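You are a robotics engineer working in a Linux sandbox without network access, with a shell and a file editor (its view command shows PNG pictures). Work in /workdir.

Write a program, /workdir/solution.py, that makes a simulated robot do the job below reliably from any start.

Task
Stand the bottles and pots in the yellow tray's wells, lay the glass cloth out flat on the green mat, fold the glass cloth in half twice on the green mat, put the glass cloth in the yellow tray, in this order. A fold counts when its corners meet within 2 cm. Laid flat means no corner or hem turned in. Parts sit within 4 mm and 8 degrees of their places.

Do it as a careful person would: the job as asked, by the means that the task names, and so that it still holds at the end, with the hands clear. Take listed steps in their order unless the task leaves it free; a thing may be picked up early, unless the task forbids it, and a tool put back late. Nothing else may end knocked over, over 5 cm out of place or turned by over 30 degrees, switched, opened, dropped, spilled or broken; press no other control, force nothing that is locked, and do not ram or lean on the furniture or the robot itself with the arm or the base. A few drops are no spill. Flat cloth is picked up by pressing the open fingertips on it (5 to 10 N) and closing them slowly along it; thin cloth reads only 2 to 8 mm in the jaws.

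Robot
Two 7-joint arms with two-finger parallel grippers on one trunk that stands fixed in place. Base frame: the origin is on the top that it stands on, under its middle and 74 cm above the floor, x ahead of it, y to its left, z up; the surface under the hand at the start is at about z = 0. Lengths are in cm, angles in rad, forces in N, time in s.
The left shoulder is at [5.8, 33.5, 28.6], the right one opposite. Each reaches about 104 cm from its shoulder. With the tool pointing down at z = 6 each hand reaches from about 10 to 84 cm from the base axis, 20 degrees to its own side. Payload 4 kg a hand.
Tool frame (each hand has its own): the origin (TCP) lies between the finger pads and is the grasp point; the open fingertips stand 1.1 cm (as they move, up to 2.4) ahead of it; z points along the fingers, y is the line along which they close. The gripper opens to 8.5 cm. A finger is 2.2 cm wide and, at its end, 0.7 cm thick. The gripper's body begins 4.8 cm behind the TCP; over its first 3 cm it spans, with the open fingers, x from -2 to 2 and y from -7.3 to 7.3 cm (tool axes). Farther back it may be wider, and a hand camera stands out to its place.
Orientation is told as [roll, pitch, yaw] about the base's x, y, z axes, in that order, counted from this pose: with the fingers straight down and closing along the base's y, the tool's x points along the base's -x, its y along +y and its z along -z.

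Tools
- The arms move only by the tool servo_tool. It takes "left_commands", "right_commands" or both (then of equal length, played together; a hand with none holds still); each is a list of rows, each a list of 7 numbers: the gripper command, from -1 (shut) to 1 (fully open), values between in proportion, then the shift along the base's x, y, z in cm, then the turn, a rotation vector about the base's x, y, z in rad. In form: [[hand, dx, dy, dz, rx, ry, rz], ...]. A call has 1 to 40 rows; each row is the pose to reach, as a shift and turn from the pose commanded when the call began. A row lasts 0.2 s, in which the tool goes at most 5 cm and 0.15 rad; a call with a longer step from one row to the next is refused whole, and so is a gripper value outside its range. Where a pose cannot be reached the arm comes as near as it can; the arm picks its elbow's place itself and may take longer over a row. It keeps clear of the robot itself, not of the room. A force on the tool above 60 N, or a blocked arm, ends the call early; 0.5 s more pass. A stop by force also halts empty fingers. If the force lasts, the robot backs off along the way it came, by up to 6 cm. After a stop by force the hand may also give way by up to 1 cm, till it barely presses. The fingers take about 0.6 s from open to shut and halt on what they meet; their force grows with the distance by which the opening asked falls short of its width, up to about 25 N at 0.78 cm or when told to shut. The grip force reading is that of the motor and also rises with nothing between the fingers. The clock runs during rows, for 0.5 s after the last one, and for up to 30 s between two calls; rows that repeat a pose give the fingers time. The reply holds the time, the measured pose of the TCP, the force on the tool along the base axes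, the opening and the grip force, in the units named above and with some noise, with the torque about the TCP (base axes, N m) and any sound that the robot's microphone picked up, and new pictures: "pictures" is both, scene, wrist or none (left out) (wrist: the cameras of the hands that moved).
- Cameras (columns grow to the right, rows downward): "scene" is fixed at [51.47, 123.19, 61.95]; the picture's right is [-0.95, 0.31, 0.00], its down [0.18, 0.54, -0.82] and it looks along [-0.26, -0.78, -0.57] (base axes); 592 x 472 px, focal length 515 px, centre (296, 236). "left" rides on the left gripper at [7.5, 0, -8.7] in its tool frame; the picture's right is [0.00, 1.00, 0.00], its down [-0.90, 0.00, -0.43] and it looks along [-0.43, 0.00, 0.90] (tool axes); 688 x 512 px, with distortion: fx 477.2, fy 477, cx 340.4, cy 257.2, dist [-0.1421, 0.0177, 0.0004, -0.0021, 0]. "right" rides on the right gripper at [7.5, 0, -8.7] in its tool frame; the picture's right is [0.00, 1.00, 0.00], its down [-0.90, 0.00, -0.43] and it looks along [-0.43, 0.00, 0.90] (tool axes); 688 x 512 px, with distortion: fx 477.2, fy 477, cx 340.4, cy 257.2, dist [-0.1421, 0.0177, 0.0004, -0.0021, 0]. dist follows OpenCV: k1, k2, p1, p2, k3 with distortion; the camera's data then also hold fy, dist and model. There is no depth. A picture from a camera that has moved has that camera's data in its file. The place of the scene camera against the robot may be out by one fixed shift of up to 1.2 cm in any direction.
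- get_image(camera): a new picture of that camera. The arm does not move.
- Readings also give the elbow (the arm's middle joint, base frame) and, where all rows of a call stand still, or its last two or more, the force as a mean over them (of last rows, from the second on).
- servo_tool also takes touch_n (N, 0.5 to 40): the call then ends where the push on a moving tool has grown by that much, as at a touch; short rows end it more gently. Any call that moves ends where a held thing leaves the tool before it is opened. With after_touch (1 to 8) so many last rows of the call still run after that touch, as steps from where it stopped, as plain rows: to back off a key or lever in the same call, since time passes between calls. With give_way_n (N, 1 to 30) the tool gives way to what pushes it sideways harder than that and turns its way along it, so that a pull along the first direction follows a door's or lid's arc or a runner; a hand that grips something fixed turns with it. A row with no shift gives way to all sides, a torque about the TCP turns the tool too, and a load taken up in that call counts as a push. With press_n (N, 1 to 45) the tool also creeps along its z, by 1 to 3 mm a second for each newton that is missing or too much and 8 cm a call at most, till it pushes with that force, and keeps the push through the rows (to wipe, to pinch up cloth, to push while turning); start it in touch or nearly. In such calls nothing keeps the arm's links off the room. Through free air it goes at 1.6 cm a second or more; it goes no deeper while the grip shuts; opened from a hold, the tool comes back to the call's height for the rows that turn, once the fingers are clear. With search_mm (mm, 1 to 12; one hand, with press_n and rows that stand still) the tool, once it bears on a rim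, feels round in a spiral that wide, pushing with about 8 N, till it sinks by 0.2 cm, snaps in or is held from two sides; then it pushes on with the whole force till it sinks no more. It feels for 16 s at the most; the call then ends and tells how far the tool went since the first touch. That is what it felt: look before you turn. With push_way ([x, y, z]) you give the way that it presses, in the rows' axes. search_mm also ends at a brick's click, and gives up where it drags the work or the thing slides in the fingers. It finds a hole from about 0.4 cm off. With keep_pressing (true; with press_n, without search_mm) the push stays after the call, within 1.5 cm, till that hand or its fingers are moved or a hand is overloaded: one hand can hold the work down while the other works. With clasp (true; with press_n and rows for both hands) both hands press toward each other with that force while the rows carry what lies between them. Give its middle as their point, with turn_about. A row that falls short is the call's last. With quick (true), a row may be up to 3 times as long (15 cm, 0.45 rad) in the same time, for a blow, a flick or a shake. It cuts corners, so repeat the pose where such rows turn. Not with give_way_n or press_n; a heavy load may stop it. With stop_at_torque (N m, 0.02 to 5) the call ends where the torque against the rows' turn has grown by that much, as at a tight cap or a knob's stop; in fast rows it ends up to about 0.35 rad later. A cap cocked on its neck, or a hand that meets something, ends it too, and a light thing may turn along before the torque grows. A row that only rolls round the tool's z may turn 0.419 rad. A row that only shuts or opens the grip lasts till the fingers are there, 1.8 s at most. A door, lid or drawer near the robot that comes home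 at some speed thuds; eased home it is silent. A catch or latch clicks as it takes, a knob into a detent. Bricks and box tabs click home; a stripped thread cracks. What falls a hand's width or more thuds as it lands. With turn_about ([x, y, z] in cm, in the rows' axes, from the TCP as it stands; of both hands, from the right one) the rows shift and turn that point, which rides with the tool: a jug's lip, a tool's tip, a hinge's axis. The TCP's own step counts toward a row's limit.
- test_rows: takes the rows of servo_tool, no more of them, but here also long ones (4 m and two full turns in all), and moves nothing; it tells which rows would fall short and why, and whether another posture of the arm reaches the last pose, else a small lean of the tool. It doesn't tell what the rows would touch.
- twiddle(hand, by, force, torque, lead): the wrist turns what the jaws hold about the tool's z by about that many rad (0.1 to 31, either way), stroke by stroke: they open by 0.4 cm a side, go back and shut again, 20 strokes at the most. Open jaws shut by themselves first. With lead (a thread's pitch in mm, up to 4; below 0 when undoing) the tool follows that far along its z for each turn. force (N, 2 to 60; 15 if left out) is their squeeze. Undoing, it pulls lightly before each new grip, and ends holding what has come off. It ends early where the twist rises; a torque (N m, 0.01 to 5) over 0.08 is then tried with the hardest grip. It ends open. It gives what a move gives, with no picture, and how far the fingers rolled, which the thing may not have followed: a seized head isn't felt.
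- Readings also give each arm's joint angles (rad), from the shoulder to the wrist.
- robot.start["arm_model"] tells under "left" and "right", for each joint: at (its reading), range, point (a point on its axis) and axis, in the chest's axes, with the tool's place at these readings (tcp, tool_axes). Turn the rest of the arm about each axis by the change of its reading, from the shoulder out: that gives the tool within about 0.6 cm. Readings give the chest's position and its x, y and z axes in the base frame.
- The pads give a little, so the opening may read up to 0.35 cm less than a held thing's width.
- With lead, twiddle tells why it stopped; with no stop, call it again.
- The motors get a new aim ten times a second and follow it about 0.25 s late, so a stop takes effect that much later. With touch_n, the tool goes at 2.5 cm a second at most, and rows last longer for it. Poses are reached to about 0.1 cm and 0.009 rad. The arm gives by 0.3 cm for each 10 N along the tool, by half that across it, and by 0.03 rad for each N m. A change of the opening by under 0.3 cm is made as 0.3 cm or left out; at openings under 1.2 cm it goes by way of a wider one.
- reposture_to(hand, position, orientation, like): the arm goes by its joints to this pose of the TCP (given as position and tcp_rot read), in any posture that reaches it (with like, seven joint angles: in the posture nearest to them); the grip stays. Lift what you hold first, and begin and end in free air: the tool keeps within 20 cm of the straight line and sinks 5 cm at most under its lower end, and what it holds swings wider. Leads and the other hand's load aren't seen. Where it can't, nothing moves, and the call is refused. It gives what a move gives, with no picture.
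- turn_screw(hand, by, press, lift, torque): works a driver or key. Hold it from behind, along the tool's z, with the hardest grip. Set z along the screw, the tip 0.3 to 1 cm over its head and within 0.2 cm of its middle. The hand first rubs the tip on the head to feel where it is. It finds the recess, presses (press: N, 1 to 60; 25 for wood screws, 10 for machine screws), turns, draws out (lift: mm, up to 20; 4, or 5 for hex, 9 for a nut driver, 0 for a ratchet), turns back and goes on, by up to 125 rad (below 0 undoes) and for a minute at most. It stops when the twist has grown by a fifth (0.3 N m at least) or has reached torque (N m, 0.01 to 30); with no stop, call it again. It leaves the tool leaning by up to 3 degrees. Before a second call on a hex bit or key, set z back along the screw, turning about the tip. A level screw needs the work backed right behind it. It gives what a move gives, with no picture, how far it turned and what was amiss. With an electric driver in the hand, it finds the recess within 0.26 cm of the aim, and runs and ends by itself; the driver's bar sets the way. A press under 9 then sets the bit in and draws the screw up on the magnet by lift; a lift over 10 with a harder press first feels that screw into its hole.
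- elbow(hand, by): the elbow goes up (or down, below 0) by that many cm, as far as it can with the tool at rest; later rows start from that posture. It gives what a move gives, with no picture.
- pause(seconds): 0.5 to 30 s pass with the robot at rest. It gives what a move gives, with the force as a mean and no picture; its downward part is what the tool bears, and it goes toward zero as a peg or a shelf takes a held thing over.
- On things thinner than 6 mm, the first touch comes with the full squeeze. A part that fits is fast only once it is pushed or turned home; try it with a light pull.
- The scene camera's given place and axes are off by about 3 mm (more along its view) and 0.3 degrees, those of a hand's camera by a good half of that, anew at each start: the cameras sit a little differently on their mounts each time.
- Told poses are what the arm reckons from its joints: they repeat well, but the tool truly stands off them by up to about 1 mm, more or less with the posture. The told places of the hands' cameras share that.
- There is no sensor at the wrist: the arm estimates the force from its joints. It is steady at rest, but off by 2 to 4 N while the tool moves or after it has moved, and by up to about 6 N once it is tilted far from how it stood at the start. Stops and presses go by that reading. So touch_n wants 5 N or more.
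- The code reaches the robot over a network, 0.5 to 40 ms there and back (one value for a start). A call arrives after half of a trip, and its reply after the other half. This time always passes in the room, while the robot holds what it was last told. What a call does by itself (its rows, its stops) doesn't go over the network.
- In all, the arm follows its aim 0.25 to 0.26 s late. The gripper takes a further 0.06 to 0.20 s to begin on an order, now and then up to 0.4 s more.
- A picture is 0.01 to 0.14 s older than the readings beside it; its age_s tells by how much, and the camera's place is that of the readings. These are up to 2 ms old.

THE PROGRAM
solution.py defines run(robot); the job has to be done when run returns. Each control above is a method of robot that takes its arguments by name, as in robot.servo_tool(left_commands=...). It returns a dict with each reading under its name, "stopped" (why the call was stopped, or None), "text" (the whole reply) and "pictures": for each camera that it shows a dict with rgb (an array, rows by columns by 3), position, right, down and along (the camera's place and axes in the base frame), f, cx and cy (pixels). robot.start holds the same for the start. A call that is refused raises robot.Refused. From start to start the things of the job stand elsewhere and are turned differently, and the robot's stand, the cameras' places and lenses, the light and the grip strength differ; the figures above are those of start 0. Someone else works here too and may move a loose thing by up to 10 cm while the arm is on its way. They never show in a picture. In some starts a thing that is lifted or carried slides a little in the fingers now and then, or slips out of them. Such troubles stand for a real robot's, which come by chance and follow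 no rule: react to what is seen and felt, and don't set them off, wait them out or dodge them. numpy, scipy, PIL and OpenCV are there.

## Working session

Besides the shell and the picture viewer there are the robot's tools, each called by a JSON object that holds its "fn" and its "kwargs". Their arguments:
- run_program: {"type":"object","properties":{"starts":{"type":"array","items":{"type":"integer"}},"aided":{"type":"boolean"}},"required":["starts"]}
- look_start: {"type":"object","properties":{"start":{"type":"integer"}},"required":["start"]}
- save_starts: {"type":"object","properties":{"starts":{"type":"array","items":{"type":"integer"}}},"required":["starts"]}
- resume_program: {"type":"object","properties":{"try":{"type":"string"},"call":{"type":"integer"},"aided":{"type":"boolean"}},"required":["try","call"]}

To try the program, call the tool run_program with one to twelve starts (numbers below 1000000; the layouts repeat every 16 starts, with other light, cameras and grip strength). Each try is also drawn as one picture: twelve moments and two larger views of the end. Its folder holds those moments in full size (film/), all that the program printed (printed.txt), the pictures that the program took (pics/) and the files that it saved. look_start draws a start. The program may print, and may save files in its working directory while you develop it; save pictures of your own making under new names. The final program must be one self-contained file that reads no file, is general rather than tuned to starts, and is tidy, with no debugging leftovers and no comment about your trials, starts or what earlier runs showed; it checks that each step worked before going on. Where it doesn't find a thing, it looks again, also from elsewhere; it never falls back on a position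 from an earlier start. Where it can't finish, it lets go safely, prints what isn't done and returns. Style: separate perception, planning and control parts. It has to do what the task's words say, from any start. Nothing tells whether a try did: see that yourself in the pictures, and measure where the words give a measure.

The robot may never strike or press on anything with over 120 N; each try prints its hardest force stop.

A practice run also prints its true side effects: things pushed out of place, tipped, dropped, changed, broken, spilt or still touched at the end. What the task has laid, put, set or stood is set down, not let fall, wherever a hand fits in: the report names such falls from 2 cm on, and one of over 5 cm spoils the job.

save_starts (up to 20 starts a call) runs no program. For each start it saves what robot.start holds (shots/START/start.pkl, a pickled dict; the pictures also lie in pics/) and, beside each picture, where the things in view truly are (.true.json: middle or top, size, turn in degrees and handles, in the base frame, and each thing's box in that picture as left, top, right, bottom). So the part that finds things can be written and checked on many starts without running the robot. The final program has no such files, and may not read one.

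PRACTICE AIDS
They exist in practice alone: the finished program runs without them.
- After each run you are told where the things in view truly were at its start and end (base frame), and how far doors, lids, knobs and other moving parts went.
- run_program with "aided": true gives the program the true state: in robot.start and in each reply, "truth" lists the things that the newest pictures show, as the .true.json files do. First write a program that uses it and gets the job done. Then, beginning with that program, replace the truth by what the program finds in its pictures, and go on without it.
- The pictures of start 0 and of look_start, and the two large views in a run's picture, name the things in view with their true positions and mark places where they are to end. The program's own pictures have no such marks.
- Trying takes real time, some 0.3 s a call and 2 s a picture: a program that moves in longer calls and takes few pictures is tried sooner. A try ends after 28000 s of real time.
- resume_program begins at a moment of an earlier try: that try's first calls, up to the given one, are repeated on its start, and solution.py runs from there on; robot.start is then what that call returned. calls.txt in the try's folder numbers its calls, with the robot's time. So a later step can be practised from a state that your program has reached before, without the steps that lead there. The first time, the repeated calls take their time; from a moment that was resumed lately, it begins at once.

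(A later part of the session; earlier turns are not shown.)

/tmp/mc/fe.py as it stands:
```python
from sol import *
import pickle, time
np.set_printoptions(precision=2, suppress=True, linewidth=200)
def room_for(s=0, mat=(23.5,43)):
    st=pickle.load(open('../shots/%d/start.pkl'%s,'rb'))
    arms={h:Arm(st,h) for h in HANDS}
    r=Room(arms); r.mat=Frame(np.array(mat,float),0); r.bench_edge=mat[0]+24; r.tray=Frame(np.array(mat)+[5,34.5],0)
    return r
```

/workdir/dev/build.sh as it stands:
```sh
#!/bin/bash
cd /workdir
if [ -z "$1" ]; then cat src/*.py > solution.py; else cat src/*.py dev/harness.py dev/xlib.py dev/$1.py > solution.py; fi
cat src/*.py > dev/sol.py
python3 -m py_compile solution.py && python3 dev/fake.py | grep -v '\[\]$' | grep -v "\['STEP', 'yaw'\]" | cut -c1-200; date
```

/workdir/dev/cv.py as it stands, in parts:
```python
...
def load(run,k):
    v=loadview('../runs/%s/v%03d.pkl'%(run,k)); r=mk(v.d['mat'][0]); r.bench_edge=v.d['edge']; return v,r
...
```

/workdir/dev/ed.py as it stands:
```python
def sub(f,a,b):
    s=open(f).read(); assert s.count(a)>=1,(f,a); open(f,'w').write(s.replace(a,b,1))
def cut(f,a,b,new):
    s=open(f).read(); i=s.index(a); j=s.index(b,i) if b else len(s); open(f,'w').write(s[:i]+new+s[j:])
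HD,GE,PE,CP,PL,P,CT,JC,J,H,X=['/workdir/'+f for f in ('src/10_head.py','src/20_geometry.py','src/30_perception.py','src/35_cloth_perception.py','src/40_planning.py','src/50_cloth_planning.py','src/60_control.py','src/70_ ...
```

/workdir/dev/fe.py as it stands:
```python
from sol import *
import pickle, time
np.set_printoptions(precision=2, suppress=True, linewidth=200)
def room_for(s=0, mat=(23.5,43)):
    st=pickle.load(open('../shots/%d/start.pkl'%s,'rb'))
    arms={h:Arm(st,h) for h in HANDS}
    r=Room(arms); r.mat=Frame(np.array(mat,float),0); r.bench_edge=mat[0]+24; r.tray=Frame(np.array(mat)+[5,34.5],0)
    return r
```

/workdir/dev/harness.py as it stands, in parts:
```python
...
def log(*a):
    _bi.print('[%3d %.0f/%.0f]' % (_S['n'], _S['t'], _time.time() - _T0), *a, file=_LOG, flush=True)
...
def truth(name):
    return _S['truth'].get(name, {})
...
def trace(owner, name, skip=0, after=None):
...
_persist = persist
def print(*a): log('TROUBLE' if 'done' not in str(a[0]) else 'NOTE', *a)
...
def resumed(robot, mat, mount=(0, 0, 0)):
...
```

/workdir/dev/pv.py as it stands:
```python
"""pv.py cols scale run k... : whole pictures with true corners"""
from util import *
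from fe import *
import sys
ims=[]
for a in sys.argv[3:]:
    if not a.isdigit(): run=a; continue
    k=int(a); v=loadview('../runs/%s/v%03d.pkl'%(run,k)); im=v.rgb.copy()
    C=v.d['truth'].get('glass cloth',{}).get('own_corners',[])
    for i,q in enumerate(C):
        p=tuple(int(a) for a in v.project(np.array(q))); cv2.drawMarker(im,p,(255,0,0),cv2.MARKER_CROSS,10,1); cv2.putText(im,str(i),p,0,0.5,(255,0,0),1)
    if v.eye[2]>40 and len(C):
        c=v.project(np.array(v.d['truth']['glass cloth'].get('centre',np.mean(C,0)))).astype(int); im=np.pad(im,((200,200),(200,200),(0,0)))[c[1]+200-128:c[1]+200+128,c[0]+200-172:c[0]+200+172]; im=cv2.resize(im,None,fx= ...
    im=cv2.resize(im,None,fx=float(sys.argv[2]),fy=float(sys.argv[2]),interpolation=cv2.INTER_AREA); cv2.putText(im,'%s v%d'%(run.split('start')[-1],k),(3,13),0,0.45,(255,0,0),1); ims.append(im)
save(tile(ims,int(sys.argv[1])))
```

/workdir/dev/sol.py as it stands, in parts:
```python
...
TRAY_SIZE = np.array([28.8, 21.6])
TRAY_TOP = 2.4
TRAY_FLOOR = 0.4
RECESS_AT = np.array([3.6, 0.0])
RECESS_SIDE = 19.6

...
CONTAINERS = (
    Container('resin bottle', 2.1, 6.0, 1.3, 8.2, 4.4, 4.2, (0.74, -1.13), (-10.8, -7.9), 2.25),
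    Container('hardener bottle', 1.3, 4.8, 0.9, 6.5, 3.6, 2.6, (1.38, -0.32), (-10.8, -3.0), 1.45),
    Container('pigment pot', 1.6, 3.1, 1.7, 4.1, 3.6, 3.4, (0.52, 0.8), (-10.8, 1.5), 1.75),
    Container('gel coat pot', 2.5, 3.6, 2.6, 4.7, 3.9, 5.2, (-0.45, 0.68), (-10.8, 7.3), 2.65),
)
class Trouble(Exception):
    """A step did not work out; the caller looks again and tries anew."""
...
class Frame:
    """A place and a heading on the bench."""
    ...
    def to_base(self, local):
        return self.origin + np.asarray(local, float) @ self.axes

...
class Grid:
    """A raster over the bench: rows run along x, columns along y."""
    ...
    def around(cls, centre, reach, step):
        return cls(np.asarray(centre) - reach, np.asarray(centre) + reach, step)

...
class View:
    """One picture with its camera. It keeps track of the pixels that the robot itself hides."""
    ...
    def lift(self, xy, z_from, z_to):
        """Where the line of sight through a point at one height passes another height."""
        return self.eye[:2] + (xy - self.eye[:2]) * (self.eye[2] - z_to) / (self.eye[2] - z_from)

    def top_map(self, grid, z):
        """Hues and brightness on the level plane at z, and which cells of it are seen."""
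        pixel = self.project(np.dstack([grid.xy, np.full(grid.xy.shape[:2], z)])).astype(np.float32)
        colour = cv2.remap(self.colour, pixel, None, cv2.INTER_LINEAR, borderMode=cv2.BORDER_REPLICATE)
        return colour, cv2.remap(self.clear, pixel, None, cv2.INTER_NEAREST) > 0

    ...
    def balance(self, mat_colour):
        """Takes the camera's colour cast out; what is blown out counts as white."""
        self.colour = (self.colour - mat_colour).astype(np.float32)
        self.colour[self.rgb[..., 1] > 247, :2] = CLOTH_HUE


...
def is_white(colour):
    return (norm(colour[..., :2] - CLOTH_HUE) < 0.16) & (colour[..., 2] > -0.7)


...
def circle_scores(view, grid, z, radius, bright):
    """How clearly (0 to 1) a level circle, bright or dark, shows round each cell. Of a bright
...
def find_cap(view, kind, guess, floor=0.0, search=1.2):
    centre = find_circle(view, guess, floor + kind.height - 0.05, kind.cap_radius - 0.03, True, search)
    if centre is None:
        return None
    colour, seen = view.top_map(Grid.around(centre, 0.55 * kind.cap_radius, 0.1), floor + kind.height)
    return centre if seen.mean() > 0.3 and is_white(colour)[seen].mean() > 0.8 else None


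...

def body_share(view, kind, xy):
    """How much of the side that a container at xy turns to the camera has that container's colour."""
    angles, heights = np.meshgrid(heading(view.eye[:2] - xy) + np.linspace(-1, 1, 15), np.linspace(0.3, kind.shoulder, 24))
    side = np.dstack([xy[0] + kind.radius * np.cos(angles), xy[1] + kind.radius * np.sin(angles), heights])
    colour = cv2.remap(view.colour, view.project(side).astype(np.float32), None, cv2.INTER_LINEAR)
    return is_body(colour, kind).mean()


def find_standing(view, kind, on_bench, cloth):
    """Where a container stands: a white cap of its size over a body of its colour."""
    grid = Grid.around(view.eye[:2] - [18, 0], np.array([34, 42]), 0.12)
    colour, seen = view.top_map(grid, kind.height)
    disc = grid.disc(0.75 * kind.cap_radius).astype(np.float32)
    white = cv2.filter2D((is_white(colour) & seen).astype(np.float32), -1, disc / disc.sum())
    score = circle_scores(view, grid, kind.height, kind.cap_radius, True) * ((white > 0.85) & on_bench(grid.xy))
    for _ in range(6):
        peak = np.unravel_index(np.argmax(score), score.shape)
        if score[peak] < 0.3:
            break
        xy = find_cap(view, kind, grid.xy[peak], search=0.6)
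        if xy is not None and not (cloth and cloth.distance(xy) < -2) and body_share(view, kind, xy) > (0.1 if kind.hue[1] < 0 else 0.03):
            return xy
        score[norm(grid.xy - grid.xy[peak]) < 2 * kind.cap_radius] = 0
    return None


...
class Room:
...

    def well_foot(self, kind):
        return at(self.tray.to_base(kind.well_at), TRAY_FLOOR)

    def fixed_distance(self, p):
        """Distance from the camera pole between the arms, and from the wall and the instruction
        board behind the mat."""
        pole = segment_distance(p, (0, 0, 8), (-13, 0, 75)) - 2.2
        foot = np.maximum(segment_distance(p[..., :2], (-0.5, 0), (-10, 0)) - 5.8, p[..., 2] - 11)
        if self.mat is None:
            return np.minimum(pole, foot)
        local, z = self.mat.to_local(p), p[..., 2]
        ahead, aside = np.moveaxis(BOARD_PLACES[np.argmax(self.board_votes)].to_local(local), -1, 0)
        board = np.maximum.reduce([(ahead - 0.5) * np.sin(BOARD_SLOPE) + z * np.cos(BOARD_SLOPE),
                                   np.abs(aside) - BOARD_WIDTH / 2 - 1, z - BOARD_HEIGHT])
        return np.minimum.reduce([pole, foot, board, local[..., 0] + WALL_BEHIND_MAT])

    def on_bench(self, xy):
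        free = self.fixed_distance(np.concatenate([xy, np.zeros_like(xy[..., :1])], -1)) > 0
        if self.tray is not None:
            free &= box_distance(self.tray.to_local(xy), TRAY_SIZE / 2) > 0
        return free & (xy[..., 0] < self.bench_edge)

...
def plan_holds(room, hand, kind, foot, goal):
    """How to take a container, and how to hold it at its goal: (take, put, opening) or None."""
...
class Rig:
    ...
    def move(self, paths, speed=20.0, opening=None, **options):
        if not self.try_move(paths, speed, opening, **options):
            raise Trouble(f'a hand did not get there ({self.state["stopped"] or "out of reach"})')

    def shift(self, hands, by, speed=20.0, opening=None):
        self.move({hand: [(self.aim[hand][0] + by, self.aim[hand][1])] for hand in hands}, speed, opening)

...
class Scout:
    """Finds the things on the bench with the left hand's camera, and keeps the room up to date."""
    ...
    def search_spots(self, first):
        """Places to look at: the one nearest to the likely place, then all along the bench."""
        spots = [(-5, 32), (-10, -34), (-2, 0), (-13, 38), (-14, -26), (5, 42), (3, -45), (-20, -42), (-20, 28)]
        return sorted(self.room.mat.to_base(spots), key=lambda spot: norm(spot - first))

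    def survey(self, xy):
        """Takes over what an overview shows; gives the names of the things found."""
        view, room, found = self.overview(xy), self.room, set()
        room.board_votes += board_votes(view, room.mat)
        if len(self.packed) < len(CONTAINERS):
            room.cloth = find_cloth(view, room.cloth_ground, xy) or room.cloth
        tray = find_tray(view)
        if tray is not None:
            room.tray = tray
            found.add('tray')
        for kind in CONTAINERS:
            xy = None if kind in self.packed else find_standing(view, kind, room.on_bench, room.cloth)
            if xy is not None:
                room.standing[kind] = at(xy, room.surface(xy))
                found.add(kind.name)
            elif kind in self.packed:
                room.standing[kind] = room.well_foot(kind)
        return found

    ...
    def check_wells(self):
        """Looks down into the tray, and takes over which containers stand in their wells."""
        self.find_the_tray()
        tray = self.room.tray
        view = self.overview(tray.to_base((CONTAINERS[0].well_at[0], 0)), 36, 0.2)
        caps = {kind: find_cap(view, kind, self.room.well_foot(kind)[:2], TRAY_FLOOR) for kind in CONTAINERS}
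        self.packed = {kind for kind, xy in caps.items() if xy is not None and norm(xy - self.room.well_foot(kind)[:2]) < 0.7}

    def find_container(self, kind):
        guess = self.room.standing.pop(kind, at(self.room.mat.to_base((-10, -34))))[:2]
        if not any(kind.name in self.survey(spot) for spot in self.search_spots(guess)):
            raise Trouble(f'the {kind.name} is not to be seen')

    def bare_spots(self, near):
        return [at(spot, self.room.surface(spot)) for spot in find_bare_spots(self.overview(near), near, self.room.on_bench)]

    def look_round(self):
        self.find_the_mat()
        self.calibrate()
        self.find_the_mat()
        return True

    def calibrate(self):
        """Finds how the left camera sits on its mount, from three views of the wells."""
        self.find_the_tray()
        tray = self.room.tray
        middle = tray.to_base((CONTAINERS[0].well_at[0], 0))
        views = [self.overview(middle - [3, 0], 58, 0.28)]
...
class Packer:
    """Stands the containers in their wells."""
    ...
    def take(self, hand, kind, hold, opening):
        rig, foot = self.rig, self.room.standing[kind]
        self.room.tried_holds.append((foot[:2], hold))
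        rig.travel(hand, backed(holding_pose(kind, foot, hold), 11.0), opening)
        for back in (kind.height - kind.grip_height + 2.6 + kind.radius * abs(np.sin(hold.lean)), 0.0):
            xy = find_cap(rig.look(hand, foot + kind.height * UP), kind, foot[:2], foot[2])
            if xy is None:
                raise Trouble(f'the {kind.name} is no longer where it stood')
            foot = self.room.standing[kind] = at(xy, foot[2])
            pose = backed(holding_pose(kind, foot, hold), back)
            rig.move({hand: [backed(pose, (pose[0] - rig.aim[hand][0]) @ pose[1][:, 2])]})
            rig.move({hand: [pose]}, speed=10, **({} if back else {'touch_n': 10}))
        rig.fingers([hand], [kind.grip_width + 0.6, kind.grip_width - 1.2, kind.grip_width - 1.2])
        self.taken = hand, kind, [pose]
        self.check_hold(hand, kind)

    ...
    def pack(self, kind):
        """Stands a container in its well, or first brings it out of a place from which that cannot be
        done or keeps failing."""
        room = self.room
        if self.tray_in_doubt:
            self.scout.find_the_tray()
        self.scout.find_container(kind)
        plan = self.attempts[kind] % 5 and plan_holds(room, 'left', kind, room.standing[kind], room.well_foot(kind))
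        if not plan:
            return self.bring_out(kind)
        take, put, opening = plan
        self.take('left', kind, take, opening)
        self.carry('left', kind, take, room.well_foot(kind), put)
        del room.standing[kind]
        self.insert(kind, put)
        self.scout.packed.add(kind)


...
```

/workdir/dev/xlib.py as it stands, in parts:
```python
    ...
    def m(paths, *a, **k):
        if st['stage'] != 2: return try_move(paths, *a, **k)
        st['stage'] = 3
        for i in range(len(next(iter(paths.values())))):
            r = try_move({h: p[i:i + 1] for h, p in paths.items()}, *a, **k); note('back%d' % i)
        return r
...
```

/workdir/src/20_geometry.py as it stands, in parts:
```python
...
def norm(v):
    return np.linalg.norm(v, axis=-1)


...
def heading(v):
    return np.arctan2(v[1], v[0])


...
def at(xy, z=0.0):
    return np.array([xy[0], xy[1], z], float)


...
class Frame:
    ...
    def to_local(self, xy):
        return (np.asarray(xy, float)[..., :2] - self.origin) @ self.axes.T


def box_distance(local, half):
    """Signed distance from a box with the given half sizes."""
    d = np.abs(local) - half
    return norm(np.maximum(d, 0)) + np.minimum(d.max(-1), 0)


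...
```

```bash
cd /workdir/dev; cat > /tmp/p.py <<'E'
from ed import *
sub(PE, '''def body_share(view, kind, xy):
    """How much of the side that a container at xy turns to the camera has that container's colour."""
    angles, heights = np.meshgrid(heading(view.eye[:2] - xy) + np.linspace(-1, 1, 15), np.linspace(0.3, kind.shoulder, 24))
    side = np.dstack([xy[0] + kind.radius * np.cos(angles), xy[1] + kind.radius * np.sin(angles), heights])
''', '''def body_share(view, kind, xy, floor):
    """How much of the side that a container at xy turns to the camera has that container's colour."""
    angles, heights = np.meshgrid(heading(view.eye[:2] - xy) + np.linspace(-1, 1, 15), np.linspace(0.3, kind.shoulder, 24))
    side = np.dstack([xy[0] + kind.radius * np.cos(angles), xy[1] + kind.radius * np.sin(angles), floor + heights])
''')
sub(PE, 'def find_standing(view, kind, on_bench, cloth):', 'def find_standing(view, kind, ground, cloth, floor=0.0):')
sub(PE, 'view.top_map(grid, kind.height)\n    disc', 'view.top_map(grid, floor + kind.height)\n    disc')
sub(PE, 'circle_scores(view, grid, kind.height, kind.cap_radius, True) * ((white > 0.85) & on_bench(grid.xy))', 'circle_scores(view, grid, floor + kind.height, kind.cap_radius, True) * ((white > 0.85) & ground(grid.xy))')
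sub(PE, 'find_cap(view, kind, grid.xy[peak], search=0.6)', 'find_cap(view, kind, grid.xy[peak], floor, 0.6)')
sub(PE, 'body_share(view, kind, xy) >', 'body_share(view, kind, xy, floor) >')
sub(HD, 'TRAY_FLOOR = 0.4\n', 'TRAY_FLOOR = 0.4\nLEANING_HEIGHT = 1.4   # of the middle of a foot that has one side in a well and the other on its rim\n')
sub(PL, '''    def fixed_distance(self, p):''', '''    def on_tray(self, xy):
        return box_distance(self.tray.to_local(xy), TRAY_SIZE / 2) < 0

    def perch(self, kind, xy):
        """The height at which a container rests that has come down at that place of the tray."""
        local = self.tray.to_local(xy)
        if box_distance(local - RECESS_AT, RECESS_SIDE / 2) < 1 - kind.radius:
            return TRAY_FLOOR
        in_a_well = any(norm(local - other.well_at) < other.well_radius and other.well_radius > kind.radius for other in CONTAINERS)
        return LEANING_HEIGHT if in_a_well else TRAY_TOP

    def fixed_distance(self, p):''')
sub(PL, '''            free &= box_distance(self.tray.to_local(xy), TRAY_SIZE / 2) > 0''', '''            free &= ~self.on_tray(xy)''')
sub(PL, '''    def well_foot(self, kind):''', '''    def well_foot(self, kind):''')
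sub(JC, '''        self.packed = {kind for kind, xy in caps.items() if xy is not None and norm(xy - self.room.well_foot(kind)[:2]) < 0.7}
''', '''        self.packed = {kind for kind, xy in caps.items() if xy is not None and norm(xy - self.room.well_foot(kind)[:2]) < 0.7}
        self.room.standing.update({kind: self.room.well_foot(kind) for kind in self.packed})
        return view

    def find_on_the_tray(self, kind):
        """A container that has slipped from the fingers may be in its well, lean in one, or stand on the tray."""
        room, view = self.room, self.check_wells()
        if kind in self.packed:
            return True

        def unclaimed(xy):
            return np.all([room.on_tray(xy)] + [norm(xy - room.well_foot(other)[:2]) > 2 for other in self.packed], axis=0)

        for floor in (LEANING_HEIGHT, TRAY_TOP, TRAY_FLOOR):
            xy = find_standing(view, kind, unclaimed, None, floor)
            if xy is not None:
                height = room.perch(kind, xy)
                room.standing[kind] = at(view.lift(xy, floor + kind.height, height + kind.height), height)
                return True
        return False
''')
sub(JC, '''        if not any(kind.name in self.survey(spot) for spot in self.search_spots(guess)):
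            raise Trouble(f'the {kind.name} is not to be seen')''', '''        if not any(kind.name in self.survey(spot) for spot in self.search_spots(guess)) and not self.find_on_the_tray(kind):
            raise Trouble(f'the {kind.name} is not to be seen')''')
sub(JC, '''            if xy is None:
                raise Trouble(f'the {kind.name} is no longer where it stood')
            foot = self.room.standing[kind] = at(xy, foot[2])
''', '''            if xy is not None:
                foot = self.room.standing[kind] = at(xy, foot[2])
            elif not self.room.on_tray(foot[:2]):   # there it may lean, and then its cap is no level circle
                raise Trouble(f'the {kind.name} is no longer where it stood')
''')
sub(JC, '''        plan = self.attempts[kind] % 5 and plan_holds(room, 'left', kind, room.standing[kind], room.well_foot(kind))
        if not plan:
''', '''        if kind in self.scout.packed:
            return
        foot = room.standing[kind]
        plan = self.attempts[kind] % 5 and not room.on_tray(foot[:2]) and plan_holds(room, 'left', kind, foot, room.well_foot(kind))
        if not plan:
''')
E
PYTHONPATH=.:$PYTHONPATH python3 /tmp/p.py; grep -n "def shift" -A2 ../src/60_control.py; grep -n "\.shift(" ../src/*.py; grep -n "def box_distance" -A6 ../src/20_geometry.py; grep -n "def to_local" -A4 ../src/20_geometry.py; ./build.sh; sed -n 110,118p harness.py; sed -n 140,175p harness.py; cat e7.py | head -20
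```

```text
92:    def shift(self, hands, by, speed=20.0, opening=None):
93-        self.move({hand: [(self.aim[hand][0] + by, self.aim[hand][1])] for hand in hands}, speed, opening)
94-
103:def box_distance(local, half):
104-    """Signed distance from a box with the given half sizes."""
105-    d = np.abs(local) - half
106-    return norm(np.maximum(d, 0)) + np.minimum(d.max(-1), 0)
107-
108-
109-def segment_distance(points, a, b):
99:    def to_local(self, xy):
100-        return (np.asarray(xy, float)[..., :2] - self.origin) @ self.axes.T
101-
102-
103-def box_distance(local, half):
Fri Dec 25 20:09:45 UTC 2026
    if step.__qualname__.startswith('Folder'): log('BEGUN'); tries = CLOTH_TRIES
    return _persist(step, recover, tries)
CLOTH_TRIES = 40
_run = run
def run(robot):
    try: _run(Spy(robot))
    except Exception: log(_tb.format_exc())
trace(Scout, 'check_wells', 1, lambda a, r: (len(a[0].packed), [(truth(k.name).get('centre'), truth(k.name).get('tilt')) for k in CONTAINERS]))
def resumed(robot, mat, mount=(0, 0, 0)):
_iron = Folder.iron
def _spy_iron(self, parts, stroke):
    log('IRON', {h: (_short(p.grip.xy), _short(p.hold)) for h, p in parts.items()}, 'crimp' if stroke is CRIMPING else 'iron'); _iron(self, parts, stroke)
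trace(Folder, 'look_at_corner', 1, lambda a, r: 'v%d %s' % (_S['k'], true_corner(a[1])))
Folder.iron = _spy_iron
import os as _os, re as _re
_m = _re.search(r'start(\d+)', _os.getcwd()); START = int(_m.group(1)) if _m else -1

_slide = Folder.slide
def _spy_slide(self, parts):
    if parts: log('SLIDE', {h: (_short(p.grip.xy), _short(p.hold), _short(p.poses[-1][0])) for h, p in parts.items()})
    _slide(self, parts)
Folder.slide = _spy_slide
_ease = Rig.ease
def _spy_ease(self, goals, opening):
    def pics(tag):
        for h in goals: state(self, tag + '-' + h[0], h)
    if SNAPS: pics('before%.0f' % opening)
    r = _ease(self, goals, opening); log('EASE', opening, [self.opening(h) for h in goals])
    if SNAPS: pics('after%.0f' % opening)
    return r
Rig.ease = _spy_ease

def true_corner(xy):
    if not truth('glass cloth'): return ''
    c = cs(); i = int(np.argmin(norm(c[:, :2] - xy))); tip, inward = ideal(i)
    return 'c%d inset %.2f z %.2f' % (i, (c[i, :2] - tip) @ inward, c[i, 2])
from fe import *
MATS=[(23.5,43),(23.5,38),(23.5,33),(18.5,38)]
def mk(mat):
    r=room_for(0,mat)
    r.board_votes[[i for i, p in enumerate(BOARD_PLACES) if abs(p.origin[0] + 26.1) < .3 and p.origin[1] == 2 and p.yaw == 0][0]] = 1
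    for k in CONTAINERS: r.standing[k]=r.well_foot(k)
    return r
def rect(centre,yaw,size=(31.2,31.2)):
    c=Frame(np.array(centre,float),yaw).to_base(np.array(size)/2*[(-1,-1),(1,-1),(1,1),(-1,1)])
    b=np.vstack([np.linspace(c[i],c[(i+1)%4],200,endpoint=False) for i in range(4)])
    return Cloth(b,np.ones(len(b),bool),None)
def show(name,plan,t):
    if not plan: print('  ',name,'NONE %.1fs'%(time.time()-t)); return
    print('  ',name,plan[1].origin,'%.2f'%plan[1].yaw,{h[0]:'%s c%.2f lean%.2f end%s'%(p.grip.xy,heading(p.grip.closing),p.hold.lean,p.poses[-1][1][:2,2]) for h,p in plan[0].items()},'%.1fs'%(time.time()-t))
if __name__=='__main__':
  for mat in MATS:
    r=mk(mat); print(mat)
    r.cloth=c=rect((30,mat[1]-35),0.3); t=time.time(); p=plan_spreading(r,hem_pickups(c)); show('hem',p,t)
    r.cloth=c=rect(p[1].to_base((15.6,0)),0.05); t=time.time(); p2=plan_spreading(r,hem_pickups(c)); show('again',p2,t)
    t=time.time(); p=plan_first_fold(r,c.as_rectangle(r.bench_edge)); show('f1',p,t)
```

```bash
cd /workdir/dev; cat > /tmp/p.py <<'E'
from ed import *
sub(CT, '''    def shift(self, hands, by, speed=20.0, opening=None):
        self.move({hand: [(self.aim[hand][0] + by, self.aim[hand][1])] for hand in hands}, speed, opening)

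''', '')
E
PYTHONPATH=.:$PYTHONPATH python3 /tmp/p.py
cat > t_perch.py <<'E'
def run(robot):
    try:
        scout = resumed(robot, (23.48, 42.95), (-0.03, 0.14, 0.12))
        scout.packed = set(CONTAINERS[:3]); del scout.room.standing[CONTAINERS[3]]
        scout.room.tray = Frame(np.array([28.83, 76.85]), -0.045)
        for k in scout.packed: scout.room.standing[k] = scout.room.well_foot(k)
        scout.room.standing[CONTAINERS[3]] = np.array([18., 80, 0])
        ss = Scout.search_spots
        Scout.search_spots = lambda self, first: ss(self, first)[:2]
        trace(Scout, 'find_on_the_tray', 1, lambda a, r: a[0].room.standing.get(a[1]))
        trace(Packer, 'set_down', 1, lambda a, r: truth(a[2].name))
        packer = Packer(scout)
        log(_persist(packer.advance, packer.recover, 5))
    except Exception: log(_tb.format_exc())
E
./build.sh t_perch; grep -n "Rig.shift\|\.shift(" harness.py xlib.py | head -3; sed -n 138,146p ../runs/071_start64/calls.txt
```

```text
unused: ['aimed', 'begin', 'both', 'do_cloth', 'drag', 'filmed', 'fold2_watch', 'level_axes', 'pinch_corner', 'press_corner', 'rel', 'scene', 'shake', 'side_camera', 'slerp', 'swivel', 'tips_at', 'var
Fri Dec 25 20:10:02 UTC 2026
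138 289.4 s servo_tool
139 290.5 s servo_tool
140 292.0 s servo_tool
141 293.0 s servo_tool
142 294.9 s servo_tool
143 297.6 s reposture_to
144 300.4 s reposture_to
145 301.6 s servo_tool
146 301.7 s get_image
```

{"fn": "resume_program", "kwargs": {"try": "071_start64", "call": 140, "aided": true}}

```text
start 64: the program ran to its end; ended at 322 s after 14 calls; force stops 0; side effects: none; picture: runs/072_start64/film.png
truly, at the start (base frame, cm): resin bottle middle [4.3, 13.6, 4.1], turned 131.0 degrees; hardener bottle middle [0.7, 56.9, 3.3], turned 13.0 degrees; pigment pot middle [11.6, 15.8, 2.1], turned -127.0 degrees; gel coat pot middle [5.5, 73.2, 2.4], turned -13.0 degrees; glass cloth middle [31.0, 5.8, 2.0], its own corners [[25.6, 0.7, 0.9], [28.2, 13.8, 0.1], [24.0, 10.5, 3.4], [41.3, -0.9, 0.1]], 27% lying open; green mat top [23.5, 43.0, 0.3], turned -90.0 degrees; yellow tray top [32.1, 77.5, 0.4], turned -90.0 degrees; shackle pack middle [28.5, -15.0, 0.8], turned 5.0 degrees; brown mailer right inner wall middle [32.0, -26.6, 0.2], turned to 0.0 degrees (shut 90.0, open 0.0)
truly, at the end (base frame, cm): resin bottle middle [17.8, 69.6, 4.5], turned -139.0 degrees; hardener bottle middle [18.1, 74.5, 3.7], turned 73.0 degrees; pigment pot middle [18.2, 79.0, 2.5], turned -22.0 degrees; gel coat pot middle [19.1, 84.6, 3.8], turned -45.0 degrees; glass cloth middle [31.0, 5.8, 2.0], its own corners [[25.6, 0.7, 0.9], [28.2, 13.8, 0.1], [24.0, 10.5, 3.4], [41.3, -0.9, 0.1]], 27% lying open; green mat top [23.5, 43.0, 0.3], turned -90.0 degrees; yellow tray top [32.5, 76.7, 0.4], turned -93.0 degrees; yellow tray middle [28.9, 76.9, 1.2], turned 87.0 degrees; brown mailer front wall middle [40.5, -46.0, 0.2], turned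 to 0.0 degrees (shut 90.0, open 0.0); brown mailer middle [32.0, -46.0, 0.2], turned 90.0 degrees; brown mailer right front ear middle [40.4, -34.6, 0.2], turned to -0.0 degrees (shut 90.0, open 0.0); brown mailer left front ear middle [40.4, -57.4, 0.2], turned to -0.0 degrees (shut 90.0, open 0.0); brown mailer right outer wall middle [32.0, -33.5, 0.2], turned to -0.0 degrees (shut 90.0, open 0.0); brown mailer back wall middle [23.4, -46.0, 0.2], turned to -0.0 degrees (shut 90.0, open 0.0); brown mailer left outer wall middle [32.0, -58.5, 0.2], turned to -0.0 degrees (shut 90.0, open 0.0); brown mailer right wall top middle [32.0, -30.0, 0.2], turned to 0.0 degrees (shut 90.0, open 0.0)
truly, parts that move: brown mailer right inner wall turns from 90 (shut) to 0 (open) degrees: 0 at the start, 0 to 0 on the way, 0 at the end; brown mailer right back ear turns from 90 (shut) to 0 (open) degrees: 0 at the start, 0 to 0 on the way, 0 at the end; brown mailer back wall turns from 90 (shut) to 0 (open) degrees: -0 at the start, -0 to -0 on the way, -0 at the end; brown mailer left back ear turns from 90 (shut) to 0 (open) degrees: 0 at the start, 0 to 0 on the way, 0 at the end; brown mailer lid turns from 90 (shut) to 0 (open) degrees: -0 at the start, -0 to -0 on the way, -0 at the end; brown mailer right lid wing turns from 90 (shut) to 0 (open) degrees: 0 at the start, 0 to 0 on the way, 0 at the end; brown mailer left lid wing turns from 90 (shut) to 0 (open) degrees: 0 at the start, 0 to 0 on the way, 0 at the end; brown mailer tuck flap turns from 90 (shut) to 0 (open) degrees: -0 at the start, -0 to -0 on the way, -0 at the end
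```

```bash
cd /workdir; cut -c1-300 runs/072_start64/log.txt; ls runs/072_start64; sed -n 95,112p dev/harness.py
```

```text
[  0 292/272] BEGUN
[  4 296/280] find_tray () -> F([28.8  77.06] -0.049) 
[  6 301/289] find_tray () -> F([28.76 77.03] -0.048) 
[  8 306/297] find_tray () -> F([28.78 77.14] -0.049) 
[ 10 312/306] check_wells () -> view (4, [([17.8, 69.6, 4.5], 0), ([18.1, 74.5, 3.7], 0), ([18.2, 79.0, 2.5], 0), ([19.1, 84.6, 3.8], 49)])
[ 10 312/306] find_on_the_tray (gel coat pot) -> True [18.35 84.97  0.4 ]
[ 12 316/313] find_tray () -> F([28.78 77.14] -0.049) 
[ 14 322/321] check_wells () -> view (4, [([17.8, 69.6, 4.5], 0), ([18.1, 74.5, 3.7], 0), ([18.2, 79.0, 2.5], 0), ([19.1, 84.6, 3.8], 49)])
[ 14 322/321] True
calls.txt
film
film.png
log.txt
pics
printed.txt
solution.py
v001.pkl
v002.pkl
v003.pkl
v004.pkl
v005.pkl
v006.pkl
    finally:
        log('PINCH', [self.rig.opening(h) for h in parts])
        if SNAPS:
            for h in parts: snap(self.rig, h, 'pinched-' + h[0])
Folder.pinch = _spy_pinch
_unpinch = Folder.unpinch
def _spy_unpinch(self, parts):
    log('LANDED', [self.rig.opening(h) for h in parts])
    if SNAPS:
        for h in parts: snap(self.rig, h, 'landed-' + h[0])
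    _unpinch(self, parts)
Folder.unpinch = _spy_unpinch
_persist = persist
def print(*a): log('TROUBLE' if 'done' not in str(a[0]) else 'NOTE', *a)
def persist(step, recover, tries):
    if step.__qualname__.startswith('Folder'): log('BEGUN'); tries = CLOTH_TRIES
    return _persist(step, recover, tries)
CLOTH_TRIES = 40
```

```bash
cd /workdir/dev; cat > /tmp/q.py <<'E'
from fe import *
import pickle,glob
for f in sorted(glob.glob('../runs/072_start64/v*.pkl'))[3::2]:
    v=pickle.load(open(f,'rb'))
    print(type(v), v.keys() if isinstance(v,dict) else (len(v) if isinstance(v,tuple) else ''))
E
PYTHONPATH=.:$PYTHONPATH python3 /tmp/q.py; grep -n "_pk.dump" -B6 -A3 harness.py | head -40; grep -n "def load\|def view" -A6 fe.py pv.py | head -30; ls ../runs/072_start64/pics
```

```text
<class 'dict'> dict_keys(['rgb', 'clear', 'axes', 'eye', 'focal', 'centre', 'dist', 'mat_colour', 'n', 'hand', 'truth', 'poses', 'openings', 'mat', 'edge'])
<class 'dict'> dict_keys(['rgb', 'clear', 'axes', 'eye', 'focal', 'centre', 'dist', 'mat_colour', 'n', 'hand', 'truth', 'poses', 'openings', 'mat', 'edge'])
60-_look = Rig.look
61-def _spy_look(self, hand, target=None):
62-    v = _look(self, hand, target)
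63-    _S['k'] += 1; v.k = _S['k']
64-    ok, clear = cv2.imencode('.png', v.clear)
65-    ok, rgb = cv2.imencode('.png', v.rgb)
66:    _pk.dump(dict(rgb=rgb, clear=clear, axes=v.axes, eye=v.eye, focal=v.focal, centre=v.centre, dist=v.dist, mat_colour=self.mat_colour[hand], n=_S['n'], hand=hand,
67-                  truth=dict(_S['truth']), poses={h: self.pose(h) for h in HANDS}, openings={h: self.opening(h) for h in HANDS}, mat=self.room.mat and (self.room.mat.origin, self.room.mat.yaw), edge=self.room.bench_edge), open('v%03d.pkl' % v.k, 'wb'))
68-    return v
69-Rig.look = _spy_look
174_left.json
174_left.png
177_left.json
177_left.png
179_left.json
179_left.png
181_left.json
181_left.png
183_left.json
183_left.png
186_left.json
186_left.png
```

```bash
cd /workdir/dev; sed -n 1,30p fe.py | cut -c1-200; cat > /tmp/q.py <<'E'
from fe import *
import pickle,glob
def ld(f):
    d=pickle.load(open(f,'rb'))
    v=View(dict(rgb=cv2.imdecode(d['rgb'],1),right=d['axes'][0],down=d['axes'][1],along=d['axes'][2],position=d['eye'],f=d['focal'][0],fy=d['focal'][1],cx=d['centre'][0],cy=d['centre'][1],dist=d['dist']))
    v.clear=cv2.imdecode(d['clear'],0); v.balance(d['mat_colour']); return v,d
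v,d=ld('../runs/072_start64/v004.pkl')
print(v.eye, d['truth']['gel coat pot'])
tray=Frame(np.array([28.78,77.14]),-0.049)
for k in CONTAINERS:
    w=tray.to_base(k.well_at)
    for fl in (0.4,1.4,2.4):
        xy=find_cap(v,k,w,fl,2.0)
        g=Grid.around(w,k.cap_radius+2.3,0.03); s=circle_scores(v,g,fl+k.height-0.05,k.cap_radius-0.03,True).max()
        print(k.name,fl,None if xy is None else xy-w, '%.2f'%s)
cv2.imwrite('/tmp/m.png',v.rgb[...,::-1])
E
PYTHONPATH=.:$PYTHONPATH python3 /tmp/q.py
```

```text
from sol import *
import pickle, time
np.set_printoptions(precision=2, suppress=True, linewidth=200)
def room_for(s=0, mat=(23.5,43)):
    st=pickle.load(open('../shots/%d/start.pkl'%s,'rb'))
    arms={h:Arm(st,h) for h in HANDS}
    r=Room(arms); r.mat=Frame(np.array(mat,float),0); r.bench_edge=mat[0]+24; r.tray=Frame(np.array(mat)+[5,34.5],0)
    return r
[25.09 77.65 35.92] {'name': 'gel coat pot', 'centre': [19.1, 84.6, 3.8], 'size': [5.2, 5.2, 4.7], 'yaw': -45.0, 'tilt': 49, 'foot_top_z': [-0.2, 7.9]}
resin bottle 0.4 [ 0.   -0.23] 0.77
resin bottle 1.4 [0.3  0.11] 0.78
resin bottle 2.4 [0.6  0.45] 0.75
hardener bottle 0.4 [ 0.05 -0.16] 0.80
hardener bottle 1.4 [ 0.32 -0.04] 0.82
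hardener bottle 2.4 [0.6  0.09] 0.82
pigment pot 0.4 [-0.07 -0.11] 0.83
pigment pot 1.4 [ 0.19 -0.16] 0.84
pigment pot 2.4 [ 0.45 -0.22] 0.80
gel coat pot 0.4 [ 1.81 -0.64] 0.69
gel coat pot 1.4 [ 0.29 -0.63] 0.65
gel coat pot 2.4 None 0.59
```

View /tmp/m.png

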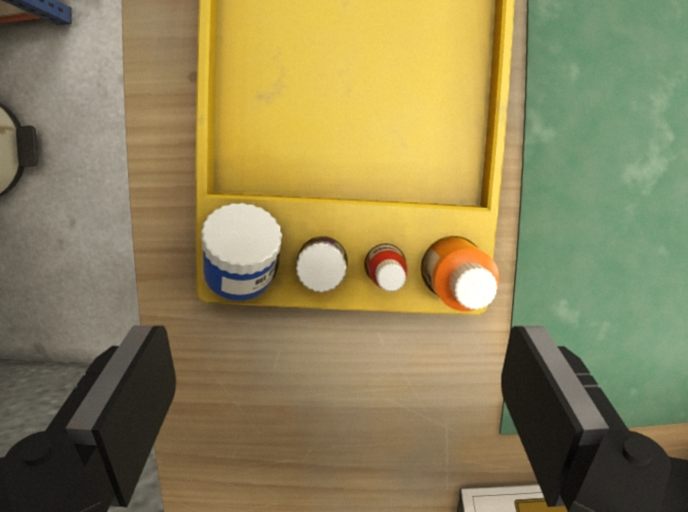

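```bash
cd /workdir/dev; cat > /tmp/q.py <<'E'
from fe import *
import pickle,glob,re
def ld(f):
    d=pickle.load(open(f,'rb'))
    v=View(dict(rgb=cv2.imdecode(d['rgb'],1),right=d['axes'][0],down=d['axes'][1],along=d['axes'][2],position=d['eye'],f=d['focal'][0],fy=d['focal'][1],cx=d['centre'][0],cy=d['centre'][1],dist=d['dist']))
    v.clear=cv2.imdecode(d['clear'],0); v.balance(d['mat_colour']); return v,d
def stat(v,k,w):
    xy=find_cap(v,k,w,0.4)
    if xy is None: return 'None'
    grid = Grid.around(xy, k.cap_radius + 1.1, 0.05)
    colour, seen = v.top_map(grid, 0.4 + k.height)
    off = norm(grid.xy - xy) - k.cap_radius
    return '%.2f/%.2f'%(is_white(colour)[(off>0.5)&(off<1.1)].mean(), is_white(colour)[(off<-0.25)].mean())
for run in sorted(glob.glob('../runs/07[012]_start*')):
    ns=[int(m.group(1)) for m in re.finditer(r'\[ *(\d+) [^\]]*\] check_wells',open(run+'/log.txt').read())]
    fs=sorted(glob.glob(run+'/v*.pkl'))
    for f in fs[:45]+fs[45:][-3:]:
        d=pickle.load(open(f,'rb'))
        if d['n'] in ns:
            v,d=ld(f)
            print(run[-11:],f[-8:],[stat(v,k,np.array(d['truth'][k.name]['centre'][:2])-([0.7,0] if d['truth'][k.name]['tilt']>20 else 0*np.ones(2))) for k in CONTAINERS])
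E
PYTHONPATH=.:$PYTHONPATH python3 /tmp/q.py
```

```text
070_start44 v027.pkl ['0.00/1.00', '0.00/1.00', '0.00/1.00', '0.00/1.00']
070_start44 v115.pkl ['0.00/1.00', '0.00/1.00', '0.00/1.00', '0.00/1.00']
070_start45 v025.pkl ['0.00/1.00', '0.00/1.00', '0.00/1.00', '0.00/1.00']
070_start45 v084.pkl ['0.00/1.00', '0.00/1.00', '0.00/1.00', '0.00/1.00']
070_start46 v024.pkl ['0.00/1.00', '0.00/1.00', '0.00/1.00', '0.00/1.00']
070_start46 v055.pkl ['0.00/1.00', '0.00/1.00', '0.00/1.00', '0.00/1.00']
070_start47 v024.pkl ['0.00/1.00', '0.00/1.00', '0.00/1.00', '0.00/1.00']
070_start47 v051.pkl ['0.00/1.00', '0.00/1.00', '0.00/1.00', '0.00/1.00']
070_start48 v024.pkl ['0.00/1.00', '0.00/1.00', '0.00/1.00', '0.00/1.00']
070_start48 v112.pkl ['0.00/1.00', '0.00/1.00', '0.00/1.00', '0.00/1.00']
070_start49 v024.pkl ['0.00/1.00', '0.00/1.00', '0.00/1.00', '0.00/1.00']
070_start50 v029.pkl ['0.00/1.00', '0.00/1.00', '0.00/1.00', '0.00/1.00']
070_start51 v027.pkl ['0.00/1.00', '0.00/1.00', '0.00/1.00', '0.00/1.00']
070_start51 v083.pkl ['0.00/1.00', '0.00/1.00', '0.00/1.00', '0.00/1.00']
070_start52 v024.pkl ['0.00/1.00', '0.00/1.00', '0.00/1.00', '0.00/1.00']
070_start52 v075.pkl ['0.00/1.00', '0.00/1.00', '0.00/1.00', '0.00/1.00']
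070_start53 v028.pkl ['0.00/1.00', '0.00/1.00', '0.00/1.00', '0.00/1.00']
070_start53 v149.pkl ['0.00/1.00', '0.00/1.00', '0.00/1.00', '0.00/1.00']
070_start58 v025.pkl ['0.00/1.00', '0.00/1.00', '0.00/1.00', '0.00/1.00']
071_start59 v031.pkl ['0.00/1.00', '0.00/1.00', '0.00/1.00', '0.00/1.00']
071_start59 v094.pkl ['0.00/1.00', '0.00/1.00', '0.00/1.00', '0.00/1.00']
071_start60 v030.pkl ['0.00/1.00', '0.00/1.00', '0.00/1.00', '0.00/1.00']
071_start60 v076.pkl ['0.00/1.00', '0.00/1.00', '0.00/1.00', '0.00/1.00']
071_start61 v027.pkl ['0.00/1.00', '0.00/1.00', '0.00/1.00', '0.00/1.00']
071_start61 v109.pkl ['0.00/1.00', '0.00/1.00', '0.00/1.00', '0.00/1.00']
071_start62 v024.pkl ['0.00/1.00', '0.00/1.00', '0.00/1.00', '0.00/1.00']
071_start62 v088.pkl ['0.00/1.00', '0.00/1.00', '0.00/1.00', '0.00/1.00']
071_start63 v025.pkl ['0.00/1.00', '0.00/1.00', '0.00/1.00', '0.00/1.00']
071_start63 v127.pkl ['0.00/1.00', '0.00/1.00', '0.00/1.00', '0.00/1.00']
071_start65 v033.pkl ['0.00/1.00', '0.00/1.00', '0.00/1.00', '0.00/1.00']
071_start65 v081.pkl ['0.00/1.00', '0.00/1.00', '0.00/1.00', '0.00/1.00']
071_start66 v031.pkl ['0.00/1.00', '0.00/1.00', '0.00/1.00', '0.00/1.00']
071_start66 v086.pkl ['0.00/1.00', '0.00/1.00', '0.00/1.00', '0.00/1.00']
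071_start67 v024.pkl ['0.00/1.00', '0.00/1.00', '0.00/1.00', '0.00/1.00']
071_start67 v181.pkl ['0.00/1.00', '0.00/1.00', '0.00/1.00', '0.00/1.00']
071_start68 v029.pkl ['0.00/1.00', '0.00/1.00', '0.00/1.00', '0.00/1.00']
071_start68 v085.pkl ['0.00/1.00', '0.00/1.00', '0.00/1.00', '0.00/1.00']
071_start69 v027.pkl ['0.00/1.00', '0.00/1.00', '0.00/1.00', '0.00/1.00']
071_start69 v079.pkl ['0.00/1.00', '0.00/1.00', '0.00/1.00', '0.00/1.00']
071_start70 v029.pkl ['0.00/1.00', '0.00/1.00', '0.00/1.00', '0.00/1.00']
071_start70 v108.pkl ['0.00/1.00', '0.00/1.00', '0.00/1.00', '0.00/1.00']
072_start64 v004.pkl ['0.00/1.00', '0.00/1.00', '0.00/1.00', '0.28/0.74']
072_start64 v006.pkl ['0.00/1.00', '0.00/1.00', '0.00/1.00', '0.28/0.74']
```

```bash
cd /workdir; grep -n "TROUBLE\|take\|insert\|held thing" runs/070_start56/log.txt | head -24 | cut -c1-250; cat src/20_geometry.py; cd dev; cat > /tmp/q.py <<'E'
import pickle,glob
fs=sorted(glob.glob('../runs/070_start56/v*.pkl'))
d=pickle.load(open(fs[-1],'rb'))
for k,t in d['truth'].items():
    if 'bottle' in k or 'pot' in k or 'tray' in k: print(t)
E
python3 /tmp/q.py
```

```text
7:[ 36 72/95] take (left, resin bottle, (1.31, 0.00), 7.20) -> None (4.15, array([12.  ,  6.35,  5.27]), [([12.0, 6.4, 4.1], 0)])
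10:[ 43 92/119] insert TROUBLE the resin bottle did not find its well
11:[ 43 92/119] TROUBLE the resin bottle did not find its well; looking again
12:[ 44 97/123]   . servo_tool stopped in row 25 (left hand): the held thing left the tool; the commanded pose is now the meas stopped in row 25 (left hand): the held thing left the tool; the commanded pose is now the measured one [31.97, 26.53, 8.31
17:[ 61 133/184] take TROUBLE the hardener bottle is no longer where it stood
18:[ 61 133/184] TROUBLE the hardener bottle is no longer where it stood; looking again
22:[ 80 173/241] take (left, pigment pot, (1.80, 0.00), 6.40) -> None (3.36, array([11.2 , -7.12,  4.66]), [([11.2, -7.1, 2.1], 0)])
23:[ 82 179/247]   . servo_tool stopped in row 20 (left hand): the held thing left the tool; the commanded pose is now the meas stopped in row 20 (left hand): the held thing left the tool; the commanded pose is now the measured one [42.41, 18.33, 6.7
24:[ 82 179/247] TROUBLE a hand did not get there (stopped in row 20 (left hand): the held thing left the tool; the commanded pose is now the measured one); looking again
28:[101 215/291] take (left, gel coat pot, (4.68, 0.00), 8.20) -> None (5.16, array([ 3.35, 73.24,  4.6 ]), [([3.4, 73.3, 2.4], 0)])
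29:[108 224/299] insert (gel coat pot, (4.42, 0.00)) -> None (6.43, array([18.41, 76.35, 11.78]), [([18.4, 76.4, 2.8], 0)])
32:[122 247/321] take TROUBLE the resin bottle is not in the hand
33:[122 247/321] TROUBLE the resin bottle is not in the hand; looking again
36:[136 270/343] take TROUBLE the hardener bottle is no longer where it stood
37:[136 270/343] TROUBLE the hardener bottle is no longer where it stood; looking again
40:[151 295/366] take (left, pigment pot, (2.59, 0.00), 6.40) -> None (3.31, array([42.05, 16.37,  4.98]), [([42.1, 16.4, 2.4], 0)])
42:[158 307/397] insert (pigment pot, (4.42, 0.00)) -> None (4.6, array([18.22, 70.63, 12.49]), [([18.2, 70.6, 2.5], 0)])
45:[171 328/459] take TROUBLE the resin bottle is not in the hand
46:[171 328/459] TROUBLE the resin bottle is not in the hand; looking again
49:[187 355/503] take (left, hardener bottle, (4.42, 0.00), 5.60) -> None (2.59, array([ 2.39, 62.6 ,  4.66]), [([2.4, 62.7, 3.3], 1)])
50:[194 364/513] insert (hardener bottle, (4.42, 0.00)) -> None (3.84, array([18.09, 65.94, 13.94]), [([18.1, 66.1, 3.7], 0)])
53:[201 377/526] take TROUBLE the resin bottle is no longer where it stood
54:[201 377/526] TROUBLE the resin bottle is no longer where it stood; looking again
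57:[213 399/547] take TROUBLE the resin bottle is no longer where it stood
# ======================================================================================
# Geometry
# ======================================================================================

X, Y, UP = np.eye(3)
FINGERS_DOWN = np.diag([-1.0, 1.0, -1.0])
SQUARE = np.array([(-0.5, -0.5), (0.5, -0.5), (0.5, 0.5), (-0.5, 0.5)])


def norm(v):
    return np.linalg.norm(v, axis=-1)


def unit(v):
    v = np.asarray(v, float)
    return v / (np.linalg.norm(v) + 1e-12)


def wrap(angle):
    return (angle + np.pi) % (2 * np.pi) - np.pi


def heading(v):
    return np.arctan2(v[1], v[0])


def direction(angle):
    return np.array([np.cos(angle), np.sin(angle)])


def left_of(v):
    return np.array([-v[1], v[0]])


def cross2(a, b):
    return a[..., 0] * b[..., 1] - a[..., 1] * b[..., 0]


def at(xy, z=0.0):
    return np.array([xy[0], xy[1], z], float)


def turn(axis, angle):
    return Rotation.from_rotvec(unit(axis) * angle).as_matrix()


def turn_between(start, end):
    return Rotation.from_matrix(end @ start.T).as_rotvec()


def blend(start, end, share):
    """The pose that share of the way from one pose to another."""
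    return start[0] + share * (end[0] - start[0]), Rotation.from_rotvec(share * turn_between(start[1], end[1])).as_matrix() @ start[1]


def nearest_rotation(matrix):
    u, _, vt = np.linalg.svd(matrix)
    return u @ vt


def hand_axes(yaw, lean=0.0):
    """Fingers down, closing across the heading yaw. The camera is on the side opposite to that
    heading; a positive lean swings the fingertips toward the camera's side."""
    return turn(UP, yaw) @ turn(Y, lean) @ FINGERS_DOWN


def reaching_axes(way, slope, side):
    """Fingers that point along the heading way and down by the slope, one above the other. The camera
    is to their left (side 1) or right (side -1)."""
    along, aside = at(np.cos(slope) * direction(way), -np.sin(slope)), side * at(left_of(direction(way)))
    return np.column_stack([aside, np.cross(along, aside), along])


def fingertip_reach(opening):
    """How far the fingertips stand ahead of the TCP."""
    return 2.4 - 1.3 * (max(opening - 0.9, 0.0) / 7.6) ** 2


def camera_over(xy, height, yaw, slant):
    """The tool's pose from which its camera sees xy in mid picture, slant away from the vertical."""
    axes = hand_axes(yaw, CAMERA_PITCH - slant)
    eye = at(xy - direction(yaw) * height * np.tan(slant), height)
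    return eye - axes @ CAMERA_MOUNT, axes


@dataclass
class Frame:
    """A place and a heading on the bench."""
    origin: np.ndarray
    yaw: float

    @property
    def axes(self):
        return np.array([direction(self.yaw), left_of(direction(self.yaw))])

    def to_base(self, local):
        return self.origin + np.asarray(local, float) @ self.axes

    def to_local(self, xy):
        return (np.asarray(xy, float)[..., :2] - self.origin) @ self.axes.T


def box_distance(local, half):
    """Signed distance from a box with the given half sizes."""
    d = np.abs(local) - half
    return norm(np.maximum(d, 0)) + np.minimum(d.max(-1), 0)


def segment_distance(points, a, b):
    a, b = np.asarray(a, float), np.asarray(b, float)
    t = np.clip((points - a) @ (b - a) / ((b - a) @ (b - a) + 1e-12), 0, 1)
    return norm(points - a - t[..., None] * (b - a))


def fit_line(points):
    """A point on the best line, its direction from first to last point, and the worst misfit."""
    centre = points.mean(0)
    along = np.linalg.svd(points - centre, full_matrices=False)[2][0]
    if along @ (points[-1] - points[0]) < 0:
        along = -along
    return centre, along, np.abs(cross2(points - centre, along)).max()


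def lines_meet(p, d, q, e):
    return p + d * cross2(q - p, e) / (cross2(d, e) + 1e-9)


{'name': 'resin bottle', 'centre': [30.0, 35.8, 2.4], 'size': [4.2, 4.2, 8.2], 'yaw': 29.0, 'tilt': 90, 'foot_top_z': [-0.5, 5.3]}
{'name': 'hardener bottle', 'centre': [18.1, 66.1, 3.7], 'size': [2.6, 2.6, 6.5], 'yaw': 168.0, 'tilt': 0, 'foot_top_z': [0.4, 6.9]}
{'name': 'pigment pot', 'centre': [18.3, 70.6, 2.5], 'size': [3.4, 3.4, 4.1], 'yaw': 107.0, 'tilt': 0, 'foot_top_z': [0.4, 4.5]}
{'name': 'gel coat pot', 'centre': [18.5, 76.4, 2.8], 'size': [5.2, 5.2, 4.7], 'yaw': 159.0, 'tilt': 0, 'foot_top_z': [0.4, 5.1]}
{'name': 'yellow tray', 'centre': [29.0, 68.7, 1.2], 'size': [21.6, 28.8, 2.4], 'yaw': 88.0, 'tilt': 0, 'foot_top_z': [0.0, 2.4]}
{'name': 'yellow tray', 'top': [32.5, 68.6, 0.4], 'size': [19.6, 19.6], 'yaw': -92.0}
```

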